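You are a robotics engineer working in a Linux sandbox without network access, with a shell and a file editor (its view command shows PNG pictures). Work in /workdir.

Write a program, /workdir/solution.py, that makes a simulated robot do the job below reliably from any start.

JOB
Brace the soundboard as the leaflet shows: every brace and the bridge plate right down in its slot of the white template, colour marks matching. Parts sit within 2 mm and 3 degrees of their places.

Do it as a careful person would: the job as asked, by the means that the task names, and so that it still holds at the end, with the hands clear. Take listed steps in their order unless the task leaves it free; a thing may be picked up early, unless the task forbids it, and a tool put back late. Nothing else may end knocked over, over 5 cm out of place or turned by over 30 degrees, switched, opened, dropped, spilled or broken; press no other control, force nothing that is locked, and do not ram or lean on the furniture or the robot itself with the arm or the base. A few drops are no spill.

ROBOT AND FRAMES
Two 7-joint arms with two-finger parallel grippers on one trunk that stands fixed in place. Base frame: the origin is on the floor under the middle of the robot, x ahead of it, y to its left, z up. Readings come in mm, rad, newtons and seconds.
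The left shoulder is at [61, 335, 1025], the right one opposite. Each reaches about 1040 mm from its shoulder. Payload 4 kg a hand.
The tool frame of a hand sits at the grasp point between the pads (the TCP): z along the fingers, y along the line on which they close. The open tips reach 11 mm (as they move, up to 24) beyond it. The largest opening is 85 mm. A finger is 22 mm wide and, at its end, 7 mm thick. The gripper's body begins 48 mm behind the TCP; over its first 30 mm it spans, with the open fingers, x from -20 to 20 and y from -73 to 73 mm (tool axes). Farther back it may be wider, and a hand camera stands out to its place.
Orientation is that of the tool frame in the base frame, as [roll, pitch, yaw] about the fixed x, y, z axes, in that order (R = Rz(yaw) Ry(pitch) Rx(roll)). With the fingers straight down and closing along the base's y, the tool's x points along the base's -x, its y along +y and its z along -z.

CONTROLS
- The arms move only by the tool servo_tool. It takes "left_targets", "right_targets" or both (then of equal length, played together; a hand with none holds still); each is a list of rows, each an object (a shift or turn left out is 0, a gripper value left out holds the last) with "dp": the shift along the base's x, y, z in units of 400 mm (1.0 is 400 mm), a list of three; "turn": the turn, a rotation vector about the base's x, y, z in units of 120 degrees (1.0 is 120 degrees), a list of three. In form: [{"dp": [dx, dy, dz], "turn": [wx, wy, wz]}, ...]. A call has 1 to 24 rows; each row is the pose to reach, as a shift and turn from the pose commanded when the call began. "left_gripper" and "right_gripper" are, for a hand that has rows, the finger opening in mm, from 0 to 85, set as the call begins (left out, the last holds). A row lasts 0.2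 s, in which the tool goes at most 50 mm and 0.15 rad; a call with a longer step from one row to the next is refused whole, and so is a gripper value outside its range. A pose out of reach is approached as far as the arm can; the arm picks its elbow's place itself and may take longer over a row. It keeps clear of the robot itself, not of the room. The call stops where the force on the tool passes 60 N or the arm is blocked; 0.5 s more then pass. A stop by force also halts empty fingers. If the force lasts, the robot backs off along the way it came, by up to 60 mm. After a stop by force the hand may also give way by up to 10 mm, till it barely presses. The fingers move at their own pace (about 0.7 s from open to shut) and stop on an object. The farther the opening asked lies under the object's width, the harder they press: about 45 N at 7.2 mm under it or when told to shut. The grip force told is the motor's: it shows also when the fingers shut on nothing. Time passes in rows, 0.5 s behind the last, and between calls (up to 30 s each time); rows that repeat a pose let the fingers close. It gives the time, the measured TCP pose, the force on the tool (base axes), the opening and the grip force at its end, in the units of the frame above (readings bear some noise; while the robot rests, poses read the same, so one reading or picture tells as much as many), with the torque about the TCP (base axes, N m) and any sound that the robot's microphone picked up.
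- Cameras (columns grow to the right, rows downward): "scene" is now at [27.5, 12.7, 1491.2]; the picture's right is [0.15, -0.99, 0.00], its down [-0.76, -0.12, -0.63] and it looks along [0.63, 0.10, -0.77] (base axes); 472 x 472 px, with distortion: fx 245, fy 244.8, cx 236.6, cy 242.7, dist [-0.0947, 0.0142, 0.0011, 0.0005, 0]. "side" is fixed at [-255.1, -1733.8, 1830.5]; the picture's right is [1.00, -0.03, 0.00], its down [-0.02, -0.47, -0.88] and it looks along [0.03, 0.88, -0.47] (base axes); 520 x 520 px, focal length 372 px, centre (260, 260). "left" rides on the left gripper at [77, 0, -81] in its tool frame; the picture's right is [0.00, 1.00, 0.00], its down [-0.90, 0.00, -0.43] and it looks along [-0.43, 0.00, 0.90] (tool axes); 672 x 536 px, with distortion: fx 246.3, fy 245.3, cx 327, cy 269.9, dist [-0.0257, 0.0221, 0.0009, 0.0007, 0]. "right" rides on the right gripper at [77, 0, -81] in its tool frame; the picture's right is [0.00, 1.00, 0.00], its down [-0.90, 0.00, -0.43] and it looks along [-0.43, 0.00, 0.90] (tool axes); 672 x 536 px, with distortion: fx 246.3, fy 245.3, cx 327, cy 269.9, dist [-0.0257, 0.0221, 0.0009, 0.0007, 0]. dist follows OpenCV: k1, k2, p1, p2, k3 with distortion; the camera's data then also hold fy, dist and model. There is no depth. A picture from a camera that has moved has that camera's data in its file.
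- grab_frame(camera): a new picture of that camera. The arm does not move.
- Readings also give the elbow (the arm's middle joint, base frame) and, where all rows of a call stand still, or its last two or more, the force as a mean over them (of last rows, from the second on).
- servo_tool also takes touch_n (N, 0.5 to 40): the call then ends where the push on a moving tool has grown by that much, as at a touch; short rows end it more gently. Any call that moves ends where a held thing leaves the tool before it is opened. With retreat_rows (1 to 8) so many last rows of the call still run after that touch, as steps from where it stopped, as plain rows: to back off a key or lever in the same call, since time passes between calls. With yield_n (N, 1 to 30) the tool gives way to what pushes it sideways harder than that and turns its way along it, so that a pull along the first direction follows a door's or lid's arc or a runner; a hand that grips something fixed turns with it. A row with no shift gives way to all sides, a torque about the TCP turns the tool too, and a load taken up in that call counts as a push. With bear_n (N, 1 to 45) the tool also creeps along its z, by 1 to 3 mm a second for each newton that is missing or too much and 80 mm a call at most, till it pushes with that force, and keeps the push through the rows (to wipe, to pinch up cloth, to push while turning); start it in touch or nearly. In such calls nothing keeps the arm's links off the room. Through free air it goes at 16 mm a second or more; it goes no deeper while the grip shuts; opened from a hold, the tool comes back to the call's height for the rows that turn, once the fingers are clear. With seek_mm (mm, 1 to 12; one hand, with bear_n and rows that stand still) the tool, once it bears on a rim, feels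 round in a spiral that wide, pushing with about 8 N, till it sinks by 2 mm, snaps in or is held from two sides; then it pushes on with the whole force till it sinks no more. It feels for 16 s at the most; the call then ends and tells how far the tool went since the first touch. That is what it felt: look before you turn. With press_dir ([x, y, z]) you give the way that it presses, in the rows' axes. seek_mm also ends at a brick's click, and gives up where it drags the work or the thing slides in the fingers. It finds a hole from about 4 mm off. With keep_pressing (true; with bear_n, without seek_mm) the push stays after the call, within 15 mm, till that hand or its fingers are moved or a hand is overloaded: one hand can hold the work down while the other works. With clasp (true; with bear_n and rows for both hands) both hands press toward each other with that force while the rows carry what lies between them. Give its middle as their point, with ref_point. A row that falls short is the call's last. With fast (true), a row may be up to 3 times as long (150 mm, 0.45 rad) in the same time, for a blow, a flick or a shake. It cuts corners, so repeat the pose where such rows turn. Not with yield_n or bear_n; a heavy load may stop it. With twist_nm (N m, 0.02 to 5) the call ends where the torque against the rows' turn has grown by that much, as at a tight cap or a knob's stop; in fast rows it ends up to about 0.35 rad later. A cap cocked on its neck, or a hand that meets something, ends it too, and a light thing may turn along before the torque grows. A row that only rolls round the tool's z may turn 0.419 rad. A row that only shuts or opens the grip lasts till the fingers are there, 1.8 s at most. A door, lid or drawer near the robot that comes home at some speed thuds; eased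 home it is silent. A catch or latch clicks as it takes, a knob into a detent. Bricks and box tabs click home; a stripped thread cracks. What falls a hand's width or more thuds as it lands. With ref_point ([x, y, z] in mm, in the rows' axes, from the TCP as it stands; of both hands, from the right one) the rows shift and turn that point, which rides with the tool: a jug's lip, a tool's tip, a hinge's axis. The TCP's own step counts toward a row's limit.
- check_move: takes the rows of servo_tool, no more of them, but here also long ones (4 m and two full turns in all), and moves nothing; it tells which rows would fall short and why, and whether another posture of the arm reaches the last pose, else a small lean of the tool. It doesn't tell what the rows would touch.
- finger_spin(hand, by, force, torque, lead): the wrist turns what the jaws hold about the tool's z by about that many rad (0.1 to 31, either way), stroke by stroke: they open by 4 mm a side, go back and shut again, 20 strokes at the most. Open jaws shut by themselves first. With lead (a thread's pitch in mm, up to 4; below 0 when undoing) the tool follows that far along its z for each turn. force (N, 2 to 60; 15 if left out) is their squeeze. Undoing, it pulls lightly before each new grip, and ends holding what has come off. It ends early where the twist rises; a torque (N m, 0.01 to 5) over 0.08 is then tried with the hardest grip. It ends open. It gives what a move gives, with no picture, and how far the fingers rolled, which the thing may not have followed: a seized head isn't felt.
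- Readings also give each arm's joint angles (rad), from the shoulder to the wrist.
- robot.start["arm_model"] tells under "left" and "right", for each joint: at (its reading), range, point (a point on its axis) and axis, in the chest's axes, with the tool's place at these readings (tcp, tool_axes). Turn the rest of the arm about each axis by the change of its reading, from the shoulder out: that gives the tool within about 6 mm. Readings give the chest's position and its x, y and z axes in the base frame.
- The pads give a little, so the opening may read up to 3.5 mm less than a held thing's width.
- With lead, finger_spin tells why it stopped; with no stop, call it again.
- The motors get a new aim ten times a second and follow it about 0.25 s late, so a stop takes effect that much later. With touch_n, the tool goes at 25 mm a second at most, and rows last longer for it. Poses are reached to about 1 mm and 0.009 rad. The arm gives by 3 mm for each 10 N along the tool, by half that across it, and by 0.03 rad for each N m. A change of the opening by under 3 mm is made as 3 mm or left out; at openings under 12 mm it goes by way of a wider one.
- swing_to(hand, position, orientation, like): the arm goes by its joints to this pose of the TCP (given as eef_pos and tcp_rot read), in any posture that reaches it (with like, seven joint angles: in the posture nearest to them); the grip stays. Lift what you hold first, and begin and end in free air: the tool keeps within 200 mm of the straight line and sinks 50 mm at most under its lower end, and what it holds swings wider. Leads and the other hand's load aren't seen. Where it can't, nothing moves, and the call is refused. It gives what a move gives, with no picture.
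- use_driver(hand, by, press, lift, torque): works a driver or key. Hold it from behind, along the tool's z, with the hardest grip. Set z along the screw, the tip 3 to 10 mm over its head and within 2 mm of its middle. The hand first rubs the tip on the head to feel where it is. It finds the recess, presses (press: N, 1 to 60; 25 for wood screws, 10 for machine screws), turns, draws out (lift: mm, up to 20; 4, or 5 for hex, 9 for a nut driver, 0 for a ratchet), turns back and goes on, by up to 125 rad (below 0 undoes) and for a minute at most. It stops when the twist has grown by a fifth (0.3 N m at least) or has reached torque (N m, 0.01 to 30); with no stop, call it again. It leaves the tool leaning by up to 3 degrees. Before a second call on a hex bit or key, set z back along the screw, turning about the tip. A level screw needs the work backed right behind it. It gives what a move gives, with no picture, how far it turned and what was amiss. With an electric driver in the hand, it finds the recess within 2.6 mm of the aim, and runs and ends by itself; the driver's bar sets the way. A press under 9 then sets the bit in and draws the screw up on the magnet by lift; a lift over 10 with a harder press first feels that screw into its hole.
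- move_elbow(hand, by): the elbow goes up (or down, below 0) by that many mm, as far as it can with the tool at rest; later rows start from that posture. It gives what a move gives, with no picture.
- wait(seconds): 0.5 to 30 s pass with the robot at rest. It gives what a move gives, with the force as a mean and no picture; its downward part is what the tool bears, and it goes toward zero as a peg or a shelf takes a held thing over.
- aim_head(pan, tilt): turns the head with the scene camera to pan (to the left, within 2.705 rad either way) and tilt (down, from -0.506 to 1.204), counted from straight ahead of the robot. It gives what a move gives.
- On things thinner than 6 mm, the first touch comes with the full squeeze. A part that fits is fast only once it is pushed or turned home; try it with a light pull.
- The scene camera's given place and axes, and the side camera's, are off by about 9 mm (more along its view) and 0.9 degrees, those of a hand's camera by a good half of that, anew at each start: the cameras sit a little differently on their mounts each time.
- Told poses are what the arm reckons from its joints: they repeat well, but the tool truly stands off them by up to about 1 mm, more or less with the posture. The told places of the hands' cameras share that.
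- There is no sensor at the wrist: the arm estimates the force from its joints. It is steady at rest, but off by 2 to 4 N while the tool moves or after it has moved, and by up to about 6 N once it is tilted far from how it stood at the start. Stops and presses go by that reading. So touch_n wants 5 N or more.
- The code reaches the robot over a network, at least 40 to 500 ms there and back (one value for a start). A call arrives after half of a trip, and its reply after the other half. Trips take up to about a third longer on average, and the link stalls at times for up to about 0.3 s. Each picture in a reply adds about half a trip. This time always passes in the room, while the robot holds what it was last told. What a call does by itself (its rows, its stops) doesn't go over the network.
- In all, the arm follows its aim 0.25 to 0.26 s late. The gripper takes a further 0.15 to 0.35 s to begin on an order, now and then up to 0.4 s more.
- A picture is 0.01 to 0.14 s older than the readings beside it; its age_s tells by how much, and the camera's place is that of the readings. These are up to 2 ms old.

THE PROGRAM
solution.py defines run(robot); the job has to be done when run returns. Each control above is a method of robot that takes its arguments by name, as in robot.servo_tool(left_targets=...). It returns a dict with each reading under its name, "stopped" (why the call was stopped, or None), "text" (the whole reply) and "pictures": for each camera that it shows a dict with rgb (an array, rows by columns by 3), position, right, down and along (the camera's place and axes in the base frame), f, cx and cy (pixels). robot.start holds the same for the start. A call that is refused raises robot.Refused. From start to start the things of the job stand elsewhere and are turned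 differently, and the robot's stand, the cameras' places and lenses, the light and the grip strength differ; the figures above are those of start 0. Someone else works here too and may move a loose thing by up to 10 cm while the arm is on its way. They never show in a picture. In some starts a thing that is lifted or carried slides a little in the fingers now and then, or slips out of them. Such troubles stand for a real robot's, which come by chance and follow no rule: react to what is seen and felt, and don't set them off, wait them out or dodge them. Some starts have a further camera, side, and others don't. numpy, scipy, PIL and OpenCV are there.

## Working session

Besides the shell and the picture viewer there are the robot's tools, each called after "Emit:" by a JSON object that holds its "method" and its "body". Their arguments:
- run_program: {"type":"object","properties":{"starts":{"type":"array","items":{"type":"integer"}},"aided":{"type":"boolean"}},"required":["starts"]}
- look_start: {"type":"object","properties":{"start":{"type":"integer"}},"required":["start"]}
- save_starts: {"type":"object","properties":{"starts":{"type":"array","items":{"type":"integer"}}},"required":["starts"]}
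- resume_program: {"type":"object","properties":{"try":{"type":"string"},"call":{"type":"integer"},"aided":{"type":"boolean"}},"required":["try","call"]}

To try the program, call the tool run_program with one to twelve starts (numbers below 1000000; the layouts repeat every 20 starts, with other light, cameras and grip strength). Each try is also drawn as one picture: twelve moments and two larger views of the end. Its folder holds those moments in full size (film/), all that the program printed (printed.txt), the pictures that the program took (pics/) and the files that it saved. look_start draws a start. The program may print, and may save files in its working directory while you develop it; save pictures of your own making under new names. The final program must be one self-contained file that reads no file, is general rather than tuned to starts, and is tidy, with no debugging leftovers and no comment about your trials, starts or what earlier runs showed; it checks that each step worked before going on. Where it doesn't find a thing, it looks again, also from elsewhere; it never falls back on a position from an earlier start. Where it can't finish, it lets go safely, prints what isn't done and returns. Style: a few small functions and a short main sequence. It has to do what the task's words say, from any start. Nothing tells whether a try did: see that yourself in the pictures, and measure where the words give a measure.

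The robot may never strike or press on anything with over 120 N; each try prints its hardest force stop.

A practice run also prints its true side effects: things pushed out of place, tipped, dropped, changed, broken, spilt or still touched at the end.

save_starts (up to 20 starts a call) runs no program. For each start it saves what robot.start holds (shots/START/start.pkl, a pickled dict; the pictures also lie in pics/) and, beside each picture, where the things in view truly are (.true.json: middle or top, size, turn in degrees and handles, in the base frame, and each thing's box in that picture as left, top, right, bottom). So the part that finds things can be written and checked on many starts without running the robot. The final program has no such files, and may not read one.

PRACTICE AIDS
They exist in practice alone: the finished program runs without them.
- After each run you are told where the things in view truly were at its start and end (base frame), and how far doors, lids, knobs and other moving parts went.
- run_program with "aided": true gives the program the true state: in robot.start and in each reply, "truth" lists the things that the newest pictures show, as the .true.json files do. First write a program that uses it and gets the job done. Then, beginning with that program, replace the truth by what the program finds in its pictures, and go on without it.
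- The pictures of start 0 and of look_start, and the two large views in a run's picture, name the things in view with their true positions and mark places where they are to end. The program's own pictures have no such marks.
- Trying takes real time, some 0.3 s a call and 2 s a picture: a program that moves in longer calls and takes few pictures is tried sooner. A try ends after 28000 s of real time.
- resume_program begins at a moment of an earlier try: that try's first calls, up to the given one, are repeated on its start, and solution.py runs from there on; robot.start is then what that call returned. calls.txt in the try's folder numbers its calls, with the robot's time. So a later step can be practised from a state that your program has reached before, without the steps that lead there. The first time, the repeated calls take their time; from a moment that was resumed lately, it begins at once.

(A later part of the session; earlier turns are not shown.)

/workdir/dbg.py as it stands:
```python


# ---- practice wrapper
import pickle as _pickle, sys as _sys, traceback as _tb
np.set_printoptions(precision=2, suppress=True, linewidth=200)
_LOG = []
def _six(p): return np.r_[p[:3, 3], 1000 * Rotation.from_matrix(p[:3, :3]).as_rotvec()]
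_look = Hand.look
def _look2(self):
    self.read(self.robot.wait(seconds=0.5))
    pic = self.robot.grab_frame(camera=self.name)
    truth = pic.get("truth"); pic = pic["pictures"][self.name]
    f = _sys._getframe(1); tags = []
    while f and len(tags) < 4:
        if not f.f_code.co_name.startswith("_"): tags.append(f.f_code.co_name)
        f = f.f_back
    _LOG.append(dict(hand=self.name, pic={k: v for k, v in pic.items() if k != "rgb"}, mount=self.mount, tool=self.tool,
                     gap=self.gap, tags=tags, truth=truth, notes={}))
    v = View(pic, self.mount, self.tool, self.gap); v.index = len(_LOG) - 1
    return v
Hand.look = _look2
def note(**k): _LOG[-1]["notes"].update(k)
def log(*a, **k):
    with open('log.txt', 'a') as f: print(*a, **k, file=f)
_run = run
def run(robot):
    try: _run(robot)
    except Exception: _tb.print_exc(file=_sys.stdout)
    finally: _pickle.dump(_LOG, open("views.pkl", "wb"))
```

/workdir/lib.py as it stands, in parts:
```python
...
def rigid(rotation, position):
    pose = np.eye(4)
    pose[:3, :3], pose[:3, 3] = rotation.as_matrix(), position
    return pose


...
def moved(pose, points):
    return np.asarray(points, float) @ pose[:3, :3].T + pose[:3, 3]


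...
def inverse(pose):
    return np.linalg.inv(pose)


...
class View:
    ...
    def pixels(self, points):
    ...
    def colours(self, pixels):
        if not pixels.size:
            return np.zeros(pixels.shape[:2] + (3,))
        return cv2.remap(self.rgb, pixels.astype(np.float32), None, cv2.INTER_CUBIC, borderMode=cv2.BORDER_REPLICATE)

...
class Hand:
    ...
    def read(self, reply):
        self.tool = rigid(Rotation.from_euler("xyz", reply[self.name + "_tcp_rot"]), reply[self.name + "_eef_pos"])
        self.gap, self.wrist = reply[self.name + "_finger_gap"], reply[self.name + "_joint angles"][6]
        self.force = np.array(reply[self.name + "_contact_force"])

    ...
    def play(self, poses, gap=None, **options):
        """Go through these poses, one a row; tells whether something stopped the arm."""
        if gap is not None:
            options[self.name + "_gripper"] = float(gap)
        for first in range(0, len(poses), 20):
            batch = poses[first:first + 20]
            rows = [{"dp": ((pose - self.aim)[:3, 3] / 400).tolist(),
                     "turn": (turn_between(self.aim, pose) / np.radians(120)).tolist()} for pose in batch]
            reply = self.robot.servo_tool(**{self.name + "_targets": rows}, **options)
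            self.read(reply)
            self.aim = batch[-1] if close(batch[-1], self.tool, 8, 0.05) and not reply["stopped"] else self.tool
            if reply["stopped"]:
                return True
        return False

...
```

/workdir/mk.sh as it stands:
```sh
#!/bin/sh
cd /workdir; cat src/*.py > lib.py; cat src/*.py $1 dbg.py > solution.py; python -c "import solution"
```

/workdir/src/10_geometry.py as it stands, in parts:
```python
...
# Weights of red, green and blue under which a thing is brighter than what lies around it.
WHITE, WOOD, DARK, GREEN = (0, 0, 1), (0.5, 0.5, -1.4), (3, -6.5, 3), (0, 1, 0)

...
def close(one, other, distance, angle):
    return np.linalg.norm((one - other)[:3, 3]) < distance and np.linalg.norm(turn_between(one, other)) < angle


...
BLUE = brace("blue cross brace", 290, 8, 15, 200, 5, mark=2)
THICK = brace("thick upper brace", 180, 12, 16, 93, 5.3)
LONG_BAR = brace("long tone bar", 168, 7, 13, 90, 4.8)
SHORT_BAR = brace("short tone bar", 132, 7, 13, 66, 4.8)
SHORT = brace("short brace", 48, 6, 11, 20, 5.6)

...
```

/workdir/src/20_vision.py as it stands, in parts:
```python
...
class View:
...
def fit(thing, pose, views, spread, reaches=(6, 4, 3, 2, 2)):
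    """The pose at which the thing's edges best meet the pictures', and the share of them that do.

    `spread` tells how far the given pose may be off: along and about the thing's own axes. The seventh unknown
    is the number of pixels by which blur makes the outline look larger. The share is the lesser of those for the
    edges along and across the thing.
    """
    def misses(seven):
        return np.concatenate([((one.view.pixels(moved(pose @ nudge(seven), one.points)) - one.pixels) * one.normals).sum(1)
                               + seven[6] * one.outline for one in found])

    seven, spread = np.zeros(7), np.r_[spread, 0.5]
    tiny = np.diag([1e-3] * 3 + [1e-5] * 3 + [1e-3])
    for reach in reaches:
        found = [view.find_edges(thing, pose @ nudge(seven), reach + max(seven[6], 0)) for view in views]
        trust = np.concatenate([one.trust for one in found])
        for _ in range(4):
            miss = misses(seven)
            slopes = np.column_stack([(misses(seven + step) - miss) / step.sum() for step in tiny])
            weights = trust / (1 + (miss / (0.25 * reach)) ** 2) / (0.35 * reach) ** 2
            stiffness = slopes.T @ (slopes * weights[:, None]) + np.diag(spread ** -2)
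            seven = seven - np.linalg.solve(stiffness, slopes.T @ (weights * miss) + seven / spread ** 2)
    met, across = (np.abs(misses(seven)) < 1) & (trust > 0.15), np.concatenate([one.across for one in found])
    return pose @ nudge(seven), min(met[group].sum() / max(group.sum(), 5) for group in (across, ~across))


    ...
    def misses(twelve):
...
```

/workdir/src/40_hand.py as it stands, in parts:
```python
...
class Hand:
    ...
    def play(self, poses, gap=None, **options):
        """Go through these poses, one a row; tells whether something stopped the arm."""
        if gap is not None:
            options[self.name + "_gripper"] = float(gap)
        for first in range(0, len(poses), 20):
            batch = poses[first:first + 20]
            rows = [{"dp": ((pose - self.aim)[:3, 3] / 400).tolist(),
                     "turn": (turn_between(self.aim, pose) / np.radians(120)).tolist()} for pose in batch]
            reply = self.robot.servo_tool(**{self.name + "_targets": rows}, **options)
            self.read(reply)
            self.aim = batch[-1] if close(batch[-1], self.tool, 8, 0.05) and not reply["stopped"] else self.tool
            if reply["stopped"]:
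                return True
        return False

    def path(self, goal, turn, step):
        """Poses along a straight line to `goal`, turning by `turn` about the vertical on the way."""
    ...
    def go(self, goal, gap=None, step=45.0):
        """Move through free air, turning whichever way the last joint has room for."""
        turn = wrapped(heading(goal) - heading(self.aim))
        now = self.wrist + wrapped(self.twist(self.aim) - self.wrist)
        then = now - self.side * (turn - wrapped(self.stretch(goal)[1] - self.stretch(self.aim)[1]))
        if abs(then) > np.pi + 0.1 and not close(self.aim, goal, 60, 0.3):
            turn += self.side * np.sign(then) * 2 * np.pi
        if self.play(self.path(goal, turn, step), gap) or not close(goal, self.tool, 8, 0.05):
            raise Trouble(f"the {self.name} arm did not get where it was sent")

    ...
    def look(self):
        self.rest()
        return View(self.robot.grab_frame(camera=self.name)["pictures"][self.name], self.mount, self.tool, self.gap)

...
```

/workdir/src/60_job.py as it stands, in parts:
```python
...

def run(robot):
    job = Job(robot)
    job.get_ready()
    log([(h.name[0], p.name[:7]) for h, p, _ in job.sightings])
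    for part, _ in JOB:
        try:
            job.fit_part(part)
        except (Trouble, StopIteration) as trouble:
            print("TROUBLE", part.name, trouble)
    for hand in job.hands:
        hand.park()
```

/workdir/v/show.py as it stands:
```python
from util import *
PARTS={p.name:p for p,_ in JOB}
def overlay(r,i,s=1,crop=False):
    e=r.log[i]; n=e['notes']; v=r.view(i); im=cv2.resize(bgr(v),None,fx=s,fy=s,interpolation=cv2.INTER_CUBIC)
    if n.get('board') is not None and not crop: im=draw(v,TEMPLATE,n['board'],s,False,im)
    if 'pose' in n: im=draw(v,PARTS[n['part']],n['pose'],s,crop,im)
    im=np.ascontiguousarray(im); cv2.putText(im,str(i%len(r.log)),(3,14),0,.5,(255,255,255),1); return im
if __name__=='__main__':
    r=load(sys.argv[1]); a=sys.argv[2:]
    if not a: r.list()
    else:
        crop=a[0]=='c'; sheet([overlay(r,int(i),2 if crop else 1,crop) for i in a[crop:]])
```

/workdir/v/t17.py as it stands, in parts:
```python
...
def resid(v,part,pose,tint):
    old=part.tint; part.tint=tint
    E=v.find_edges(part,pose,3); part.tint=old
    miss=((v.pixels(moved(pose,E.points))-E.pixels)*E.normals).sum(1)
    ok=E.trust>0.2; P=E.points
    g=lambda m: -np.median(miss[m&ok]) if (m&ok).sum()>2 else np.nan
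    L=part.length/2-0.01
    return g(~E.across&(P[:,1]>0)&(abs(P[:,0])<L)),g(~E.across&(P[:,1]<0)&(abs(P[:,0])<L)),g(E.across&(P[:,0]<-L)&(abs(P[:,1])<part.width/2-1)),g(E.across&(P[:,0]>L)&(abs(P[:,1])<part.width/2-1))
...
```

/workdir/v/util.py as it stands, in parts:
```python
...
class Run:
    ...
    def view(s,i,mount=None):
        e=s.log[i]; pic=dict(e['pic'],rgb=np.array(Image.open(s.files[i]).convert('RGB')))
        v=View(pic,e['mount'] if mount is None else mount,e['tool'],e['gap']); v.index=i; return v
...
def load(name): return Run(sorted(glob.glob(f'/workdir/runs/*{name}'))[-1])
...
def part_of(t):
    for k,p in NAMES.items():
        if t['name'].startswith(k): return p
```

```bash
cd /workdir && cat > v/t18.py <<'E'
from util import *
from show import PARTS
import collections
exec(open('v/t17.py').read().split("out=coll")[0].split("import collections")[1])
TINTS=[(1,0,0),(1,0,-0.3),(1,0,-0.6),(1,0,-1),(.7,.5,-.6)]
out=collections.defaultdict(list)
for s in (40,41,42,43,44,46,50,51,55):
    r=load(f'014_start{s}')
    for i,e in enumerate(r.log):
        n=e['notes']
        if e['tags'][0]=='pick' and n['part']!='bridge plate':
            part=PARTS[n['part']]; v=r.view(i); pose=n['pose'].copy()
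            tr=[t for t in e['truth'] if part_of(t) is part and np.hypot(*(np.array(t['centre'][:2])-pose[:2,3]))<4]
            if not tr: continue
            row=[]
            for tint in TINTS:
                a=resid(v,part,pose,tint); row+=[(a[0]+a[1])/2,(a[2]+a[3])/2]
            bg=v.colours(v.pixels(moved(pose,[(0,14,0),(0,-14,0),(-30,14,0),(-30,-14,0)]))[None])[0].mean(0)
            stage=0 if v.tool[2,3]>830 else 1 if e['gap']>part.width+5 else 2
            out[(part.name[:9],stage) if bg[2]>bg[0] or stage==2 else ('bench'+part.name[:7],stage)].append(row)
for k in sorted(out): a=np.array(out[k]); print(k,len(a),np.nanmedian(a,0),np.nanstd(a,0))
E
python v/t18.py 2>/dev/null
```

```text
('blue cros', 0) 9 [0.05  nan 0.08  nan 0.11  nan 0.22  nan 0.08  nan] [0.12  nan 0.12  nan 0.12  nan 0.14  nan 0.12  nan]
('blue cros', 1) 9 [-0.03   nan -0.     nan  0.03   nan  0.17   nan -0.     nan] [0.1   nan 0.11  nan 0.11  nan 0.13  nan 0.11  nan]
('blue cros', 2) 8 [-0.04   nan  0.03   nan  0.07   nan  0.24   nan  0.04   nan] [0.19  nan 0.18  nan 0.18  nan 0.18  nan 0.18  nan]
('long tone', 0) 7 [-0.    0.17  0.01  0.18  0.03  0.2   0.16  0.26  0.01  0.17] [0.08 0.49 0.08 0.48 0.08 0.48 0.07 0.46 0.08 0.48]
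('long tone', 1) 3 [-0.08  0.67 -0.06  0.68 -0.    0.69  0.16  0.75 -0.05  0.68] [0.09 0.06 0.08 0.05 0.08 0.05 0.06 0.04 0.08 0.05]
('long tone', 2) 3 [-0.14  0.86 -0.12  0.87 -0.08  0.88  0.14  0.93 -0.12  0.86] [0.04 0.12 0.04 0.12 0.03 0.12 0.02 0.12 0.04 0.12]
('red cross', 0) 8 [-0.01   nan  0.01   nan  0.04   nan  0.17   nan  0.01   nan] [0.02  nan 0.03  nan 0.03  nan 0.03  nan 0.02  nan]
('red cross', 1) 8 [-0.06   nan -0.03   nan  0.01   nan  0.14   nan -0.03   nan] [0.03  nan 0.03  nan 0.03  nan 0.03  nan 0.03  nan]
('red cross', 2) 8 [-0.11   nan -0.08   nan -0.02   nan  0.12   nan -0.09   nan] [0.05  nan 0.05  nan 0.05  nan 0.04  nan 0.05  nan]
('short bra', 0) 52 [ 0.28 -0.14  0.3  -0.12  0.34 -0.09  0.49  0.02  0.31 -0.12] [0.23 0.22 0.22 0.21 0.19 0.19 0.16 0.14 0.21 0.21]
('short bra', 1) 45 [ 0.35 -0.35  0.36 -0.34  0.41 -0.34  0.54 -0.35  0.37 -0.36] [0.12 0.42 0.12 0.14 0.11 0.16 0.1  0.18 0.11 0.14]
('short bra', 2) 43 [ 0.53 -0.39  0.56 -0.34  0.61 -0.31  0.73 -0.22  0.58 -0.36] [0.23 0.22 0.22 0.2  0.21 0.19 0.2  0.18 0.22 0.18]
('short ton', 0) 9 [-0.02  0.13  0.    0.15  0.04  0.17  0.18  0.27  0.01  0.14] [0.07 0.41 0.07 0.41 0.07 0.4  0.07 0.38 0.07 0.4 ]
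('short ton', 1) 7 [-0.09  0.09 -0.07  0.14 -0.03  0.22  0.12  0.48 -0.06  0.16] [0.06 0.46 0.07 0.46 0.07 0.46 0.07 0.44 0.07 0.46]
('short ton', 2) 5 [-0.13  0.2  -0.1   0.24 -0.07  0.32  0.08  0.95 -0.1   0.27] [0.05 0.36 0.05 0.36 0.04 0.34 0.03 0.2  0.04 0.34]
('thick upp', 0) 5 [0.06 0.42 0.08 0.42 0.12 0.42 0.25 0.44 0.08 0.42] [0.12 0.33 0.12 0.33 0.13 0.33 0.13 0.31 0.12 0.33]
('thick upp', 1) 4 [0.08 0.74 0.1  0.77 0.14 0.81 0.26 0.93 0.1  0.77] [0.05 0.43 0.05 0.43 0.05 0.42 0.04 0.39 0.05 0.43]
('thick upp', 2) 4 [0.14 0.88 0.16 0.9  0.19 0.95 0.3  1.08 0.16 0.9 ] [0.04 0.39 0.04 0.39 0.04 0.39 0.04 0.37 0.04 0.39]
```

```bash
cd /workdir && python - <<'E'
s=open('src/10_geometry.py').read()
s=s.replace("(0.5, 0.5, -1.4), (3, -6.5, 3)","(1, 0, -0.8), (3, -6.5, 3)")
s=s.replace('"thick upper brace", 180, 12,','"thick upper brace", 180.5, 12,').replace('"long tone bar", 168, 7,','"long tone bar", 168.4, 7,').replace('"short brace", 48, 6,','"short brace", 47.8, 6.4,')
open('src/10_geometry.py','w').write(s)
s=open('src/20_vision.py').read()
s=s.replace("    met, across = (np.abs(misses(seven)) < 1) & (trust > 0.15)","    seven[6] = np.clip(seven[6], -0.5, 0.5)\n    met, across = (np.abs(misses(seven)) < 1.2) & (trust > 0.15)")
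s=s.replace("reach + max(seven[6], 0)","reach")
open('src/20_vision.py','w').write(s)
s=open('src/40_hand.py').read()
s=s.replace('''            self.aim = batch[-1] if close(batch[-1], self.tool, 8, 0.05) and not reply["stopped"] else self.tool
            if reply["stopped"]:
                return True
''','''            if reply["stopped"] or not close(batch[-1], self.tool, 8, 0.05):
                self.aim = self.tool
                return True
            self.aim = batch[-1]
''')
s=s.replace("if self.play(self.path(goal, turn, step), gap) or not close(goal, self.tool, 8, 0.05):","if self.play(self.path(goal, turn, step), gap):")
open('src/40_hand.py','w').write(s)
s=open('dbg.py').read()
s=s.replace('''def run(robot):
    try: _run(robot)''','''class _Proxy:
    def __init__(self, robot): self._robot, self.start, self.Refused, self.n = robot, robot.start, robot.Refused, 0
    def __getattr__(self, name):
        def call(**k):
            r = getattr(self._robot, name)(**k); self.n += 1
            f = _sys._getframe(1); tags = []
            while f and len(tags) < 6:
                if not f.f_code.co_name.startswith("_"): tags.append(f.f_code.co_name)
                f = f.f_back
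            _CALLS.append(dict(n=self.n, name=name, args=k, tags=tags, reply={a: b for a, b in r.items() if a != "pictures"}))
            return r
        return call
_CALLS = []
def run(robot):
    try: _run(_Proxy(robot))''')
s=s.replace('''finally: _pickle.dump(_LOG, open("views.pkl", "wb"))''','''finally: _pickle.dump(_LOG, open("views.pkl", "wb")); _pickle.dump(_CALLS, open("calls.pkl", "wb"))''')
s=s.replace('''tags=tags, truth=truth, notes={}))''','''tags=tags, truth=truth, notes={}, call=len(_CALLS)))''')
open('dbg.py','w').write(s)
s=open('src/60_job.py').read()
s=s.replace('''            print("TROUBLE", part.name, trouble)''','''            print("TROUBLE", part.name, trouble)
            if "did not get" in str(trouble):
                for hand in job.hands:
                    hand.look()
                return''')
open('src/60_job.py','w').write(s)
E
./mk.sh
```

```text
(no output)
```

Emit:
{"method": "run_program", "body": {"starts": [40,41,42,43,50,52], "aided": true}}

```text
start 40: the program ran to its end; ended at 698 s after 438 calls; force stops 0; side effects: none; picture: runs/015_start40/film.png
truly, at the start (base frame, mm): red-marked cross brace middle [627.0, 372.0, 747.0], turned 0.0 degrees; blue-marked cross brace middle [607.0, -166.0, 747.0], turned 7.0 degrees; thick upper brace middle [586.0, -222.0, 748.0], turned -4.0 degrees; long tone bar middle [533.0, 412.0, 747.0], turned 11.0 degrees; short tone bar middle [543.0, 461.0, 747.0], turned 10.0 degrees; short brace middle [816.0, 364.0, 745.0], turned 34.0 degrees; short brace middle [711.0, 473.0, 745.0], turned 16.0 degrees; short brace middle [668.0, 553.0, 745.0], turned 118.0 degrees; short brace middle [459.0, -300.0, 745.0], turned -19.0 degrees; short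 brace middle [661.0, -282.0, 745.0], turned 177.0 degrees; short brace middle [565.0, -323.0, 745.0], turned -21.0 degrees; rosewood bridge plate middle [735.0, -265.0, 759.0], turned -5.0 degrees; spruce soundboard middle [602.0, 91.0, 754.0], turned -90.0 degrees
truly, at the end (base frame, mm): red-marked cross brace middle [580.0, 102.0, 770.0], turned -43.0 degrees; blue-marked cross brace middle [623.0, 102.0, 770.0], turned -137.0 degrees; thick upper brace middle [602.0, -58.0, 771.0], turned 180.0 degrees; long tone bar middle [616.0, 192.0, 769.0], turned 15.0 degrees; short tone bar middle [574.0, 227.0, 769.0], turned 24.0 degrees; short brace middle [708.0, 129.0, 768.0], turned -47.0 degrees; short brace middle [672.0, 95.0, 768.0], turned -47.0 degrees; short brace middle [652.0, -21.0, 768.0], turned -113.0 degrees; short brace middle [495.0, 129.0, 768.0], turned 47.0 degrees; short brace middle [531.0, 95.0, 768.0], turned 47.0 degrees; short brace middle [553.0, -21.0, 768.0], turned -67.0 degrees; rosewood bridge plate middle [601.0, 136.0, 764.0], turned -90.0 degrees

start 41: the program ran to its end; ended at 597 s after 334 calls; force stops 0; side effects: none; picture: runs/015_start41/film.png
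truly, at the start (base frame, mm): red-marked cross brace middle [488.0, 330.0, 747.0], turned 4.0 degrees; blue-marked cross brace middle [444.0, -172.0, 747.0], turned -7.0 degrees; thick upper brace middle [397.0, -218.0, 748.0], turned 1.0 degrees; long tone bar middle [406.0, 384.0, 747.0], turned 10.0 degrees; short tone bar middle [357.0, 471.0, 747.0], turned -34.0 degrees; short brace middle [588.0, 389.0, 745.0], turned -128.0 degrees; short brace middle [541.0, 439.0, 745.0], turned 20.0 degrees; short brace middle [475.0, 445.0, 745.0], turned 48.0 degrees; short brace middle [389.0, -252.0, 745.0], turned -18.0 degrees; short brace middle [378.0, -324.0, 745.0], turned -20.0 degrees; short brace middle [505.0, -303.0, 745.0], turned 21.0 degrees; rosewood bridge plate middle [626.0, -268.0, 759.0], turned -2.0 degrees; spruce soundboard middle [452.0, 91.0, 754.0], turned -90.0 degrees; wing nut middle [457.0, 722.0, 759.0], turned -48.0 degrees; wing nut middle [502.0, 722.0, 759.0], turned -48.0 degrees; brass locating pin middle [550.0, 752.0, 766.0], turned -90.0 degrees
truly, at the end (base frame, mm): red-marked cross brace middle [430.0, 102.0, 770.0], turned -43.0 degrees; blue-marked cross brace middle [474.0, 102.0, 770.0], turned -137.0 degrees; thick upper brace middle [452.0, -58.0, 771.0], turned 0.0 degrees; long tone bar middle [467.0, 192.0, 769.0], turned 15.0 degrees; short tone bar middle [424.0, 226.0, 769.0], turned -157.0 degrees; short brace middle [558.0, 129.0, 768.0], turned 133.0 degrees; short brace middle [519.0, 424.0, 745.0], turned 30.0 degrees; short brace middle [522.0, 95.0, 768.0], turned -47.0 degrees; short brace middle [389.0, -252.0, 745.0], turned -18.0 degrees; short brace middle [378.0, -324.0, 745.0], turned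 -20.0 degrees; short brace middle [505.0, -303.0, 745.0], turned 21.0 degrees; rosewood bridge plate middle [452.0, 136.0, 764.0], turned -90.0 degrees; spruce soundboard middle [452.0, 91.0, 754.0], turned -90.0 degrees; wing nut middle [502.0, 722.0, 759.0], turned -48.0 degrees; wing nut middle [457.0, 722.0, 759.0], turned -48.0 degrees; blue fret eraser middle [547.0, -630.0, 752.0], turned -97.0 degrees
TROUBLE short brace the left arm did not get where it was sent

start 42: the program ran to its end; ended at 115 s after 78 calls; force stops 0; side effects: none; picture: runs/015_start42/film.png
truly, at the start (base frame, mm): red-marked cross brace middle [513.0, 217.0, 747.0], turned -1.0 degrees; blue-marked cross brace middle [561.0, -313.0, 747.0], turned -8.0 degrees; thick upper brace middle [437.0, -371.0, 748.0], turned -9.0 degrees; long tone bar middle [526.0, 176.0, 747.0], turned 4.0 degrees; short tone bar middle [500.0, 253.0, 747.0], turned -4.0 degrees; short brace middle [521.0, 291.0, 745.0], turned 18.0 degrees; short brace middle [698.0, 243.0, 745.0], turned -19.0 degrees; short brace middle [579.0, 347.0, 745.0], turned 17.0 degrees; short brace middle [508.0, -474.0, 745.0], turned -17.0 degrees; short brace middle [333.0, -431.0, 745.0], turned -9.0 degrees; short brace middle [524.0, -416.0, 745.0], turned -15.0 degrees; rosewood bridge plate middle [636.0, -429.0, 759.0], turned 17.0 degrees; spruce soundboard middle [502.0, -59.0, 754.0], turned -90.0 degrees
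truly, at the end (base frame, mm): red-marked cross brace middle [513.0, 217.0, 747.0], turned -1.0 degrees; blue-marked cross brace middle [561.0, -313.0, 747.0], turned -8.0 degrees; thick upper brace middle [437.0, -371.0, 748.0], turned -9.0 degrees; long tone bar middle [526.0, 176.0, 747.0], turned 4.0 degrees; short tone bar middle [500.0, 253.0, 747.0], turned -4.0 degrees; short brace middle [521.0, 291.0, 745.0], turned 18.0 degrees; short brace middle [698.0, 243.0, 745.0], turned -19.0 degrees; short brace middle [579.0, 347.0, 745.0], turned 17.0 degrees; short brace middle [508.0, -474.0, 745.0], turned -17.0 degrees; short brace middle [333.0, -431.0, 745.0], turned -9.0 degrees; short brace middle [524.0, -416.0, 745.0], turned -15.0 degrees; rosewood bridge plate middle [510.0, -37.0, 769.0], turned -89.0 degrees; spruce soundboard middle [502.0, -59.0, 754.0], turned -90.0 degrees; wing nut middle [507.0, 572.0, 759.0], turned -48.0 degrees; wing nut middle [507.0, 630.0, 759.0], turned -70.0 degrees; wing nut middle [552.0, 572.0, 759.0], turned -48.0 degrees
TROUBLE bridge plate the right arm did not get where it was sent

start 43: the program ran to its end; ended at 249 s after 153 calls; force stops 0; side effects: br cross high is still touched; picture: runs/015_start43/film.png
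truly, at the start (base frame, mm): red-marked cross brace middle [411.0, 359.0, 747.0], turned 3.0 degrees; blue-marked cross brace middle [429.0, -166.0, 747.0], turned -4.0 degrees; thick upper brace middle [424.0, -222.0, 748.0], turned -8.0 degrees; long tone bar middle [661.0, 476.0, 747.0], turned -161.0 degrees; short tone bar middle [335.0, 460.0, 747.0], turned 111.0 degrees; short brace middle [631.0, 330.0, 745.0], turned -1.0 degrees; short brace middle [413.0, 472.0, 745.0], turned -28.0 degrees; short brace middle [594.0, 408.0, 745.0], turned -26.0 degrees; short brace middle [422.0, -319.0, 745.0], turned 2.0 degrees; short brace middle [323.0, -301.0, 745.0], turned 141.0 degrees; short brace middle [523.0, -303.0, 745.0], turned 6.0 degrees; rosewood bridge plate middle [691.0, -257.0, 759.0], turned 36.0 degrees; spruce soundboard middle [452.0, 91.0, 754.0], turned -90.0 degrees; wing nut middle [457.0, 722.0, 759.0], turned -48.0 degrees; wing nut middle [502.0, 722.0, 759.0], turned -48.0 degrees; brass locating pin middle [550.0, 752.0, 766.0], turned -90.0 degrees
truly, at the end (base frame, mm): red-marked cross brace middle [430.0, 103.0, 770.0], turned -43.0 degrees; blue-marked cross brace middle [453.0, -36.0, 805.0], turned -69.0 degrees; thick upper brace middle [424.0, -222.0, 748.0], turned -8.0 degrees; long tone bar middle [661.0, 476.0, 747.0], turned -161.0 degrees; short tone bar middle [335.0, 460.0, 747.0], turned 111.0 degrees; short brace middle [631.0, 330.0, 745.0], turned -1.0 degrees; short brace middle [413.0, 472.0, 745.0], turned -28.0 degrees; short brace middle [594.0, 408.0, 745.0], turned -26.0 degrees; short brace middle [422.0, -319.0, 745.0], turned 2.0 degrees; short brace middle [323.0, -301.0, 745.0], turned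 141.0 degrees; short brace middle [523.0, -303.0, 745.0], turned 6.0 degrees; rosewood bridge plate middle [452.0, 137.0, 764.0], turned -90.0 degrees; spruce soundboard middle [452.0, 91.0, 754.0], turned -90.0 degrees; bridge plate rest middle [692.0, -257.0, 748.0], turned -54.0 degrees; leaflet middle [778.0, 84.0, 873.0], turned -100.0 degrees; wing nut middle [457.0, 722.0, 759.0], turned -48.0 degrees
TROUBLE blue cross brace the right arm did not get where it was sent

start 50: the program ran to its end; ended at 138 s after 81 calls; force stops 0; side effects: br plate is still touched; picture: runs/015_start50/film.png
truly, at the start (base frame, mm): red-marked cross brace middle [707.0, 355.0, 747.0], turned -2.0 degrees; blue-marked cross brace middle [595.0, -142.0, 747.0], turned -1.0 degrees; thick upper brace middle [539.0, -223.0, 748.0], turned -1.0 degrees; long tone bar middle [539.0, 539.0, 747.0], turned -59.0 degrees; short tone bar middle [526.0, 423.0, 747.0], turned -10.0 degrees; short brace middle [638.0, 455.0, 745.0], turned -2.0 degrees; short brace middle [690.0, 472.0, 745.0], turned 90.0 degrees; short brace middle [726.0, 397.0, 745.0], turned 29.0 degrees; short brace middle [482.0, -268.0, 745.0], turned -3.0 degrees; short brace middle [443.0, -310.0, 745.0], turned 159.0 degrees; short brace middle [481.0, -180.0, 745.0], turned -21.0 degrees; rosewood bridge plate middle [840.0, -249.0, 759.0], turned -29.0 degrees; spruce soundboard middle [602.0, 91.0, 754.0], turned -90.0 degrees; wing nut middle [607.0, 722.0, 759.0], turned -48.0 degrees
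truly, at the end (base frame, mm): red-marked cross brace middle [707.0, 355.0, 747.0], turned -2.0 degrees; blue-marked cross brace middle [595.0, -142.0, 747.0], turned -1.0 degrees; thick upper brace middle [539.0, -223.0, 748.0], turned -1.0 degrees; long tone bar middle [539.0, 539.0, 747.0], turned -59.0 degrees; short tone bar middle [526.0, 423.0, 747.0], turned -10.0 degrees; short brace middle [638.0, 455.0, 745.0], turned -2.0 degrees; short brace middle [690.0, 472.0, 745.0], turned 90.0 degrees; short brace middle [482.0, -268.0, 745.0], turned -3.0 degrees; short brace middle [443.0, -310.0, 745.0], turned 159.0 degrees; short brace middle [481.0, -180.0, 745.0], turned -21.0 degrees; rosewood bridge plate middle [650.0, -137.0, 799.0], turned 57.0 degrees; bridge plate rest middle [840.0, -249.0, 748.0], turned -119.0 degrees; spruce soundboard middle [602.0, 91.0, 754.0], turned -90.0 degrees; leaflet middle [912.0, 98.0, 873.0], turned -78.0 degrees; wing nut middle [607.0, 722.0, 759.0], turned -48.0 degrees
TROUBLE bridge plate the right arm did not get where it was sent

start 52: the program ran to its end; ended at 154 s after 81 calls; force stops 0; side effects: br plate is still touched; picture: runs/015_start52/film.png
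truly, at the start (base frame, mm): red-marked cross brace middle [588.0, 332.0, 747.0], turned 1.0 degrees; blue-marked cross brace middle [575.0, -178.0, 747.0], turned 3.0 degrees; thick upper brace middle [558.0, -219.0, 748.0], turned 0.0 degrees; long tone bar middle [606.0, 383.0, 747.0], turned 3.0 degrees; short tone bar middle [511.0, 468.0, 747.0], turned 160.0 degrees; short brace middle [783.0, 404.0, 745.0], turned 113.0 degrees; short brace middle [838.0, 464.0, 745.0], turned -125.0 degrees; short brace middle [656.0, 465.0, 745.0], turned 84.0 degrees; short brace middle [510.0, -311.0, 745.0], turned -29.0 degrees; short brace middle [431.0, -290.0, 745.0], turned -22.0 degrees; short brace middle [654.0, -316.0, 745.0], turned 25.0 degrees; rosewood bridge plate middle [822.0, -279.0, 759.0], turned -29.0 degrees; wing nut middle [607.0, 722.0, 759.0], turned -48.0 degrees; spruce soundboard middle [602.0, 91.0, 754.0], turned -90.0 degrees; wing nut middle [652.0, 722.0, 759.0], turned -48.0 degrees; wing nut middle [607.0, 780.0, 759.0], turned -70.0 degrees
truly, at the end (base frame, mm): red-marked cross brace middle [588.0, 332.0, 747.0], turned 1.0 degrees; blue-marked cross brace middle [575.0, -178.0, 747.0], turned 3.0 degrees; thick upper brace middle [558.0, -219.0, 748.0], turned 0.0 degrees; long tone bar middle [606.0, 383.0, 747.0], turned 3.0 degrees; short tone bar middle [511.0, 468.0, 747.0], turned 160.0 degrees; short brace middle [656.0, 465.0, 745.0], turned 84.0 degrees; short brace middle [510.0, -311.0, 745.0], turned -29.0 degrees; short brace middle [431.0, -290.0, 745.0], turned -22.0 degrees; short brace middle [654.0, -316.0, 745.0], turned 25.0 degrees; rosewood bridge plate middle [641.0, -88.0, 797.0], turned 108.0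 degrees; spruce soundboard middle [602.0, 91.0, 754.0], turned -90.0 degrees; bridge plate rest middle [822.0, -279.0, 748.0], turned -119.0 degrees; leaflet middle [933.0, 37.0, 873.0], turned -95.0 degrees; wing nut middle [607.0, 722.0, 759.0], turned -48.0 degrees
TROUBLE bridge plate the right arm did not get where it was sent
```

```bash
cd /workdir && cat > v/calls.py <<'E'
from util import *
def calls(name): return pickle.load(open(sorted(glob.glob(f'/workdir/runs/*{name}'))[-1]+'/calls.pkl','rb'))
def line(c):
    r=c['reply']; h='left' if 'left_targets' in c['args'] or c['args'].get('camera')=='left' else 'right'
    n=len(c['args'].get(h+'_targets',[]))
    return f"{c['n']} {c['name'][:5]} {h[0]} {n} {'/'.join(c['tags'][1:5])} t={r.get('clock')} {r.get(h+'_eef_pos')} gap {r.get(h+'_finger_gap')} F {r.get(h+'_grasp_force')} q {r.get(h+'_joint angles')} {r.get('stopped')}"
if __name__=='__main__':
    C=calls(sys.argv[1])
    for c in C[int(sys.argv[2]):int(sys.argv[3]) if len(sys.argv)>3 else None]: print(line(c))
E
python - <<'E'
import sys; sys.path.insert(0,'v')
from calls import *
for s in (41,42,43,50,52):
    C=calls(f'015_start{s}'); print('==',s)
    for c in C[-7:-4]: print(line(c))
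    t=C[-5]['reply']['text']; print(t[:t.find('clock')][:600]); print([ (k,v) for k,v in C[-5]['reply'].items() if 'sound' in k or 'mic' in k])
print(C[-5]['reply'].keys())
print(C[-5]['reply']['text'][-900:])
print([(j['range']) for j in pickle.load(open('shots/0/start.pkl','rb'))['arm_model']['right']['joints']])
E
```

```text
== 41
328 servo l 2 go/travel/travel/place t=588.7 [541.7, 439.6, 827.3] gap 6.4 F 40.2 q [-0.429, 0.71, -0.323, 1.639, 0.283, 0.838, 2.791] None
329 servo l 1 go/travel/travel/place t=589.9 [526.9, 439.5, 826.2] gap 6.4 F 40.1 q [-0.443, 0.688, -0.326, 1.691, 0.284, 0.808, 2.789] None
330 servo l 20 go/travel/travel/place t=591.8 [501.8, 397.1, 826.3] gap 2.8 F 0.3 q [-0.271, 0.611, -0.173, 1.815, 0.152, 0.723, 2.32] stopped in row 4 (left hand): the held thing left the tool; the commanded pose is now the measured one

[]
== 42
72 servo r 1 go/travel/travel/place t=107.8 [636.0, -429.1, 819.7] gap 28.1 F 17.4 q [-0.262, 0.873, -0.169, 1.272, 0.147, 1.007, 1.941] None
73 servo r 2 go/travel/travel/place t=109.0 [577.0, -429.4, 819.9] gap 28.1 F 17.7 q [-0.304, 0.761, -0.182, 1.52, 0.154, 0.873, 1.937] None
74 servo r 14 go/travel/travel/place t=112.4 [502.3, -14.3, 819.1] gap 23.3 F 0.1 q [0.836, 0.798, 0.375, 1.471, -0.326, 0.932, -0.368] stopped in row 14 (right hand): the held thing left the tool; the commanded pose is now the measured one

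[]
== 43
147 grab_ r 0 fit_part/run/run/<module> t=None None gap None F None q None None
148 servo r 2 go/travel/travel/place t=242.9 [428.8, -166.9, 826.0] gap 8.0 F 7.5 q [2.824, -0.815, 2.063, 1.986, 0.922, 0.942, 1.826] None
149 servo r 17 go/travel/travel/place t=245.8 [452.7, -36.5, 825.4] gap 8.0 F 7.9 q [3.06, -1.295, 1.592, 1.688, 1.299, 1.515, 0.344] None

[]
== 50
75 servo r 1 go/travel/travel/place t=129.0 [837.7, -252.7, 820.3] gap 28.0 F 20.6 q [0.051, 1.265, 0.576, 0.571, -1.084, 1.288, -1.695] None
76 servo r 4 go/travel/travel/place t=131.4 [677.3, -252.7, 821.8] gap 28.0 F 20.9 q [0.183, 0.888, 0.518, 1.491, -1.152, 0.997, -1.19] None
77 servo r 20 go/travel/travel/place t=134.9 [653.9, -140.2, 821.7] gap 28.0 F 20.8 q [0.15, 1.459, 0.349, 0.045, -0.721, 2.028, -0.799] None

[]
== 52
75 servo r 1 go/travel/travel/place t=139.3 [820.9, -278.0, 821.3] gap 27.9 F 17.8 q [0.014, 1.262, 0.375, 0.452, -0.691, 1.347, -1.869] None
76 servo r 4 go/travel/travel/place t=141.9 [677.2, -278.9, 822.2] gap 27.9 F 18.3 q [0.093, 0.864, 0.311, 1.37, -0.717, 0.923, -1.534] None
77 servo r 20 go/travel/travel/place t=149.8 [640.2, -87.8, 820.9] gap 27.9 F 18.3 q [0.415, 1.433, 1.55, 0.035, -1.567, 2.04, -0.063] None

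[]
dict_keys(['stopped', 'text', 'clock', 'left_eef_pos', 'left_tcp_rot', 'left_contact_force', 'left_wrist_torque', 'left_finger_gap', 'left_grasp_force', 'left_joint angles', 'left_elbow', 'right_eef_pos', 'right_tcp_rot', 'right_contact_force', 'right_wrist_torque', 'right_finger_gap', 'right_grasp_force', 'right_joint angles', 'right_elbow', 'right hand out of reach, approached as far as the arm can', "right joints allow a turn about the tool's z of", 'chest position', 'chest axes', 'head pan, tilt', 'truth'])
.14, -0.004, -1.574]
left_contact_force: [-0.9, 1.7, -1.1]
left_wrist_torque: [-0.16, -0.25, 0.02]
left_finger_gap: 0.0
left_grasp_force: 23.6
left_joint angles: [-0.614, 0.024, 0.01, 1.993, -0.003, 1.122, 2.201]
left_elbow: [66.0, 341.0, 1445.1]
right_eef_pos: [640.2, -87.8, 820.9]
right_tcp_rot: [-3.14, 0.333, 0.325]
right_contact_force: [1.2, 1.1, 1.9]
right_wrist_torque: [-0.27, -0.02, -0.01]
right_finger_gap: 27.9
right_grasp_force: 18.3
right_joint angles: [0.415, 1.433, 1.55, 0.035, -1.567, 2.04, -0.063]
right_elbow: [447.2, -172.1, 1076.8]
right hand out of reach, approached as far as the arm can: row 18 (row 18: joint 4, 6 at its end (1 is at the shoulder); short by 6.0 mm and 0.07 rad)
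right joints allow a turn about the tool's z of: [2.967, -3.142]
chest position: [-0.1, 0.1, 1025.0]
chest axes: [[1.0, 0.0, 0.0], [0.0, 1.0, 0.0], [0.0, 0.0, 1.0]]
head pan, tilt: [0.258, 1.073]Traceback (most recent call last):
  File "<stdin>", line 9, in <module>
KeyError: 'joints'
```

```bash
cd /workdir && for d in runs/015_start40 runs/015_start41 runs/014_start4[12346] runs/014_start5[15]; do echo "== $d"; python - $d <<'E'
import sys,re
import numpy as np
out=[];name=None;first=True
for l in open(sys.argv[1]+'/log.txt'):
    if ' pick ' in l: name=l[:2]+l.split()[1][0]; first=True; out.append(name+':')
    m=re.match(r'  held (\S+) \[(.*?)\]',l)
    if m:
        a=np.array(m.group(2).split(),float)
        if first: out[-1]+=f'({a[0]:.1f},{a[2]:.1f},{a[4]:.0f})'
        first=False
    if l.startswith('   down') or l.startswith('   plate'): out[-1]+='.'
    m=re.search(r'felt (\S+)',l)
    if m: out[-1]+=f'f{float(m.group(1)):.1f}'
print(' '.join(out))
E
done; python - <<'E'
import sys; sys.path.insert(0,'v')
from calls import *
C=calls('015_start43'); last=None
for c in C:
    if 'right_targets' in c['args']:
        q=np.array(c['reply']['right_joint angles'])
        if last is None or abs(q-last)[[0,2]].max()>0.45: print(line(c)[:190]); last=q
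m=pickle.load(open('shots/0/start.pkl','rb'))['arm_model']['right']; print({k:(v if k!='x' else 0) for k,v in m.items()} if isinstance(m,dict) else m)
E
```

```text
== runs/015_start40
brp:(0.0,-0.4,-3).f-0.2 rec:(0.0,-0.1,-3).f-0.7 blc:(0.4,1.8,-2).f-0.5 thu:(-0.4,-1.3,-19).f0.3 lot:(0.0,0.2,-3).f-0.9 sht:(-0.1,-0.1,-4).f-0.8 shb:(2.2,-2.7,-10)..f-0.8 shb:(0.9,-1.7,-19).f-0.7 shb:(0.8,-2.9,-7).f-0.2 shb:(0.2,0.6,-1).f-0.4 shb:(-0.2,-1.0,11).f-0.2 shb:(-0.8,0.1,8).f-0.4
== runs/015_start41
brp:(-0.3,-0.2,2)..f-0.4 rec:(0.0,-0.3,-0).f-0.8 blc:(0.2,1.5,-13).f-0.6 thu:(-0.2,-0.7,-14).f0.4 lot:(-0.2,0.1,-2).f-0.9 sht:(-0.3,-0.5,-10).f-1.1 shb:(0.4,-0.7,-7).f-0.5 shb:(0.2,-2.4,8).f-1.0 shb:
== runs/014_start41
brp: rec:(-0.1,-1.0,10).f-0.6 blc:(0.2,1.5,-8).f-0.4 thu:(0.2,1.5,0).f0.4 lot:(-0.7,1.2,-3).f-1.0 shb:(0.6,-0.5,-2).f-0.2 shb:(0.9,-1.3,12).f-0.5 shb:(0.8,-0.6,3).f-0.6
== runs/014_start42
brp: rec:(0.1,1.0,2).f-0.5 lot:(-0.1,-3.3,-23).f-0.9 sht:(0.2,-1.2,-21).f-0.9 shb:(-0.6,-0.6,-9).f-0.9 shb:(-1.4,1.6,16).f-0.8 shb:(0.4,-1.5,4).f-0.4 shb:(-0.2,-0.4,-0).f-0.1 shb:(-0.6,-1.3,-15).f-0.6 shb:(0.5,-0.4,12).f-0.9
== runs/014_start43
brp:(0.0,0.0,0).f-0.3 rec:(0.1,-0.1,7).f-0.8 blc: thu:(-0.0,0.7,1)....f4.9 sht:(0.1,1.0,-4).f-0.9 shb:(0.4,-0.6,5).f-0.7 shb:(0.7,-1.1,-3).f-0.8 shb:(-0.6,-0.5,-24).f-0.5
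== runs/014_start44
brp:(-0.6,-0.4,-1)...f-0.4 rec:(0.1,0.5,13).f-0.7 blc:(0.0,0.3,8).f-0.5 thu:(-0.1,0.1,-8).f0.2 shb:(1.6,-2.1,11).f1.8 shb:(0.1,-0.1,22).f-0.9 shb:(-0.7,-0.9,-16).f-0.7 shb:(0.1,0.2,-0).f-0.1 shb:(-0.8,0.4,-1).f0.1 shb:(0.6,-1.9,23).f-0.5
== runs/014_start46
brp:(-0.4,-0.1,-5)....f-0.3 rec:(0.0,0.7,4).f-0.9 blc:(0.0,-1.6,-1)....f6.2 sht:(0.6,-1.9,-23).f-0.9 shb:(1.0,-1.1,25).f1.3 shb:(1.5,-1.0,23)..f-0.9 shb:(0.3,-1.6,24).f-0.6 shb:(0.2,-0.2,-2).f0.3 shb:(-0.4,-1.5,-12).f-0.3 shb:(0.8,-0.5,14).f-0.7
== runs/014_start51
brp:(-0.7,0.4,1)......f-0.6 rec:(0.0,0.4,1).f-0.7 blc:(0.0,0.8,-2).f-0.7 thu:(-0.1,0.4,-10).f0.4 shb:(-1.1,-0.7,-8).f-0.8 shb:(-0.7,-0.5,-12).f-0.7 shb:(-0.9,0.1,-1).f-0.2 shb:(-1.1,-0.3,0).f-0.1 shb:(-0.5,-0.6,-10).f-0.3
== runs/014_start55
brp:(-0.5,-0.9,1).....f-0.1 rec:(0.1,0.4,1).f-0.5 blc:(0.1,1.0,-7).f-0.7 shb:(0.2,-0.2,-8).f-1.0 shb:(0.2,-0.4,6).f-0.7 shb:(0.4,-0.4,12).f-0.2 shb:(-0.1,-0.7,-7).f-0.1 shb:(-0.8,-0.4,-12).f-0.3
3 servo r 3 go/travel/find_board/get_ready t=10.1 [477.8, 24.7, 1029.6] gap 0.0 F 17.0 q [0.761, 0.595, 0.12, 1.084, -0.068, 1.47, 2.182] None
9 servo r 20 go/travel/calibrate/get_ready t=20.5 [447.2, -19.8, 932.0] gap 0.0 F 17.0 q [1.196, 0.654, 0.887, 1.531, -0.532, 1.21, -0.391] None
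19 servo r 4 go/calibrate/get_ready/run t=36.9 [451.5, 104.5, 809.0] gap 0.0 F 17.0 q [1.042, 0.901, 0.412, 1.295, -0.384, 1.025, 1.005] None
25 servo r 10 go/travel/survey/get_ready t=47.9 [531.9, -322.7, 1010.5] gap 0.0 F 16.9 q [0.374, 0.44, 0.552, 1.461, -0.234, 1.3, 1.772] None
75 servo r 16 go/travel/travel/place t=129.3 [451.0, 138.4, 819.2] gap 27.9 F 3.3 q [1.267, 1.058, 0.916, 1.173, -0.81, 1.271, -0.394] None
105 servo r 15 go/travel/park/use t=170.6 [300.6, -500.6, 999.3] gap 0.0 F 16.7 q [1.087, -0.251, 1.501, 2.018, 0.274, 1.161, 1.873] None
138 servo r 11 go/travel/travel/pick t=231.6 [479.2, -171.1, 869.8] gap 19.9 F 0.0 q [2.786, -0.822, 2.002, 1.791, 0.841, 1.11, 1.991] None
{'at': [0.8135, 0.36949, -0.00873, 1.31912, 0.00384, 1.45281, 2.31902], 'range': [[-3.05433, 3.05433], [-2.19911, 2.19911], [-3.05433, 3.05433], [0.03491, 2.53073], [-3.05433, 3.05433], [-2.04204, 2.04204], [-3.05433, 3.05433]], 'point': [[60.0, -330.0, -128.4], [63.9, -333.7, 0.0], [120.7, -282.9, 196.2], [168.2, -223.3, 392.4], [304.5, -67.4, 367.9], [376.0, 9.8, 355.5], [376.0, 9.9, 188.0]], 'axis': [[0.0, 0.0, 1.0], [-0.7266, 0.687, 0.0], [-0.2481, -0.2624, -0.9325], [-0.7322, 0.6811, 0.0032], [-0.6761, -0.7274, 0.1174], [-0.7325, 0.6807, -0.0007], [-0.0007, 0.0002, 1.0]], 'slides': [False, False, False, False, False, False, False], 'tcp': [376.1, 9.8, 46.0], 'tool_axes': [[-1.0, 0.0005, -0.0007], [0.0005, 1.0, -0.0002], [0.0007, -0.0002, -1.0]]}
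```

```bash
cd /workdir && cat > v/carry.py <<'E'
from calls import *
def carry(name):
    C=calls(name); held=None; out=[]
    for c in C:
        r=c['reply']; a=c['args']
        for h in ('left','right'):
            if h+'_gripper' in a and c['tags'][1]=='set_gap' and h+'_eef_pos' in r:
                if r[h+'_finger_gap']>a[h+'_gripper']+1: held=h; ref=None; out.append('\n')
                else: held=None
        if held and held+'_eef_pos' in r and r.get('truth') and c['name']=='servo_tool':
            T=rigid(Rotation.from_euler('xyz',r[held+'_tcp_rot']),r[held+'_eef_pos'])
            t=min(r['truth'],key=lambda t:np.linalg.norm(np.array(t['centre'])-moved(T,(0,0,24))))
            p=moved(inverse(T),t['centre'])
            if ref is None: ref=p; out.append(t['name'][:7]+f" ask {a[held+'_gripper']:.0f}:")
            d=p-ref; out.append(f" {r[held+'_grasp_force']:.0f}N({d[0]:.0f},{d[2]:.0f},{t['tilt']})".replace('-0,','0,'))
            if r['stopped'] and 'left the' in r['stopped']: out.append(' SLIP'); held=None
    print(name,''.join(out))
for n in sys.argv[1:]: carry(n)
E
python v/carry.py 015_start40 015_start41 015_start42 015_start43
```

```text
015_start40 
rosewoo ask 26: 18N(0,0,0) 18N(0,0,1) 18N(0,0,0) 18N(0,0,1) 18N(0,0,0) 18N(0,0,0) 18N(0,0,1) 18N(0,1,1)
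red-mar ask 4: 32N(0,0,0) 32N(1,0,0) 32N(0,0,0) 32N(0,0,0) 32N(0,-1,0) 32N(1,-1,0) 32N(0,0,0)
blue-ma ask 4: 31N(0,0,0) 32N(1,0,0) 32N(0,0,0) 32N(1,-1,0) 31N(1,-1,0) 32N(1,-1,0)
thick u ask 8: 17N(0,0,0) 17N(0,1,0) 17N(0,0,0) 17N(0,1,0) 17N(0,0,0) 17N(-1,0,0) 17N(0,0,0)
long to ask 3: 36N(0,0,0) 36N(0,1,0) 36N(0,0,0) 36N(0,0,0) 36N(-1,0,0) 37N(0,1,0)
short t ask 3: 33N(0,0,0) 33N(0,1,0) 33N(0,0,0) 33N(0,0,0) 33N(0,1,0) 33N(1,1,0)
short b ask 2: 38N(0,0,2) 38N(0,0,2) 38N(-1,0,2) 38N(0,0,2) 38N(0,0,2) 39N(0,0,2) 38N(0,0,2) 38N(0,1,2) 38N(0,1,2) 38N(0,0,2)
short b ask 2: 38N(0,0,2) 38N(0,0,2) 38N(-1,0,2) 38N(0,0,1) 38N(0,1,0) 39N(0,1,0) 38N(0,1,2) 38N(0,1,1)
short b ask 2: 38N(0,0,0) 38N(0,0,0) 38N(1,2,1) 38N(1,2,1) 38N(1,2,1) 38N(0,2,1)
short b ask 2: 38N(0,0,0) 38N(0,0,0) 38N(0,0,0) 38N(1,0,0) 38N(1,1,0) 38N(0,1,0)
short b ask 2: 38N(0,0,2) 38N(0,0,2) 38N(0,2,2) 38N(0,1,2) 38N(0,1,2) 38N(0,2,2)
short b ask 2: 38N(0,0,1) 38N(0,1,1) 38N(-1,1,1) 38N(0,1,1) 38N(0,2,1) 38N(-1,2,1)
015_start41 
rosewoo ask 26: 18N(0,0,0) 18N(0,1,0) 18N(0,0,0) 18N(0,0,0) 19N(-1,0,0) 18N(-1,1,0) 18N(0,0,0) 19N(0,0,0) 18N(-1,0,0) 19N(-1,0,0)
red-mar ask 4: 33N(0,0,0) 33N(0,0,0) 33N(1,1,0) 33N(2,1,0) 33N(1,0,1) 33N(0,0,0) 34N(0,1,0) 34N(1,1,0)
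blue-ma ask 4: 33N(0,0,0) 34N(-1,0,0) 33N(0,0,0) 33N(-1,1,0) 33N(-1,0,0) 33N(-1,0,2)
thick u ask 8: 19N(0,0,0) 18N(0,0,0) 19N(0,0,0) 19N(0,0,0) 19N(0,-1,0) 19N(0,0,0)
long to ask 3: 38N(0,0,1) 39N(1,0,1) 39N(1,1,1) 39N(0,1,1) 38N(0,1,1) 38N(0,1,0)
short t ask 3: 38N(0,0,1) 38N(1,1,1) 38N(0,0,1) 38N(0,0,1) 39N(0,1,1) 38N(0,1,0)
short b ask 2: 40N(0,0,0) 40N(0,1,0) 40N(0,1,0) 40N(1,1,0) 40N(0,0,0) 40N(0,0,0) 40N(0,0,0) 40N(0,0,0) 40N(0,1,0)
short b ask 2: 40N(0,0,1) 40N(0,0,1) 40N(0,1,0) 40N(0,2,0) 40N(0,2,0) 40N(0,2,0) 40N(0,2,0)
short b ask 2: 40N(0,0,0) 40N(-1,1,0) 40N(0,1,0) 0N(-31,58,0) SLIP
015_start42 
rosewoo ask 26: 17N(0,0,0) 17N(0,0,0) 18N(1,0,0) 0N(9,30,0) SLIP
015_start43 
rosewoo ask 26: 4N(0,0,0) 4N(0,0,0) 4N(1,0,0) 3N(0,0,0) 4N(0,1,0) 4N(-1,1,0) 4N(0,0,0) 4N(0,0,0) 4N(0,0,0) 4N(0,0,0) 4N(0,0,0) 4N(0,1,0) 4N(0,1,0) 4N(0,0,0) 4N(0,0,0)
red-mar ask 4: 8N(0,0,0) 7N(1,-1,0) 8N(2,0,0) 7N(2,0,0) 8N(2,0,0) 7N(2,0,1) 7N(1,0,0)
blue-ma ask 4: 8N(0,0,0) 8N(1,1,0) 8N(0,0,0)
```

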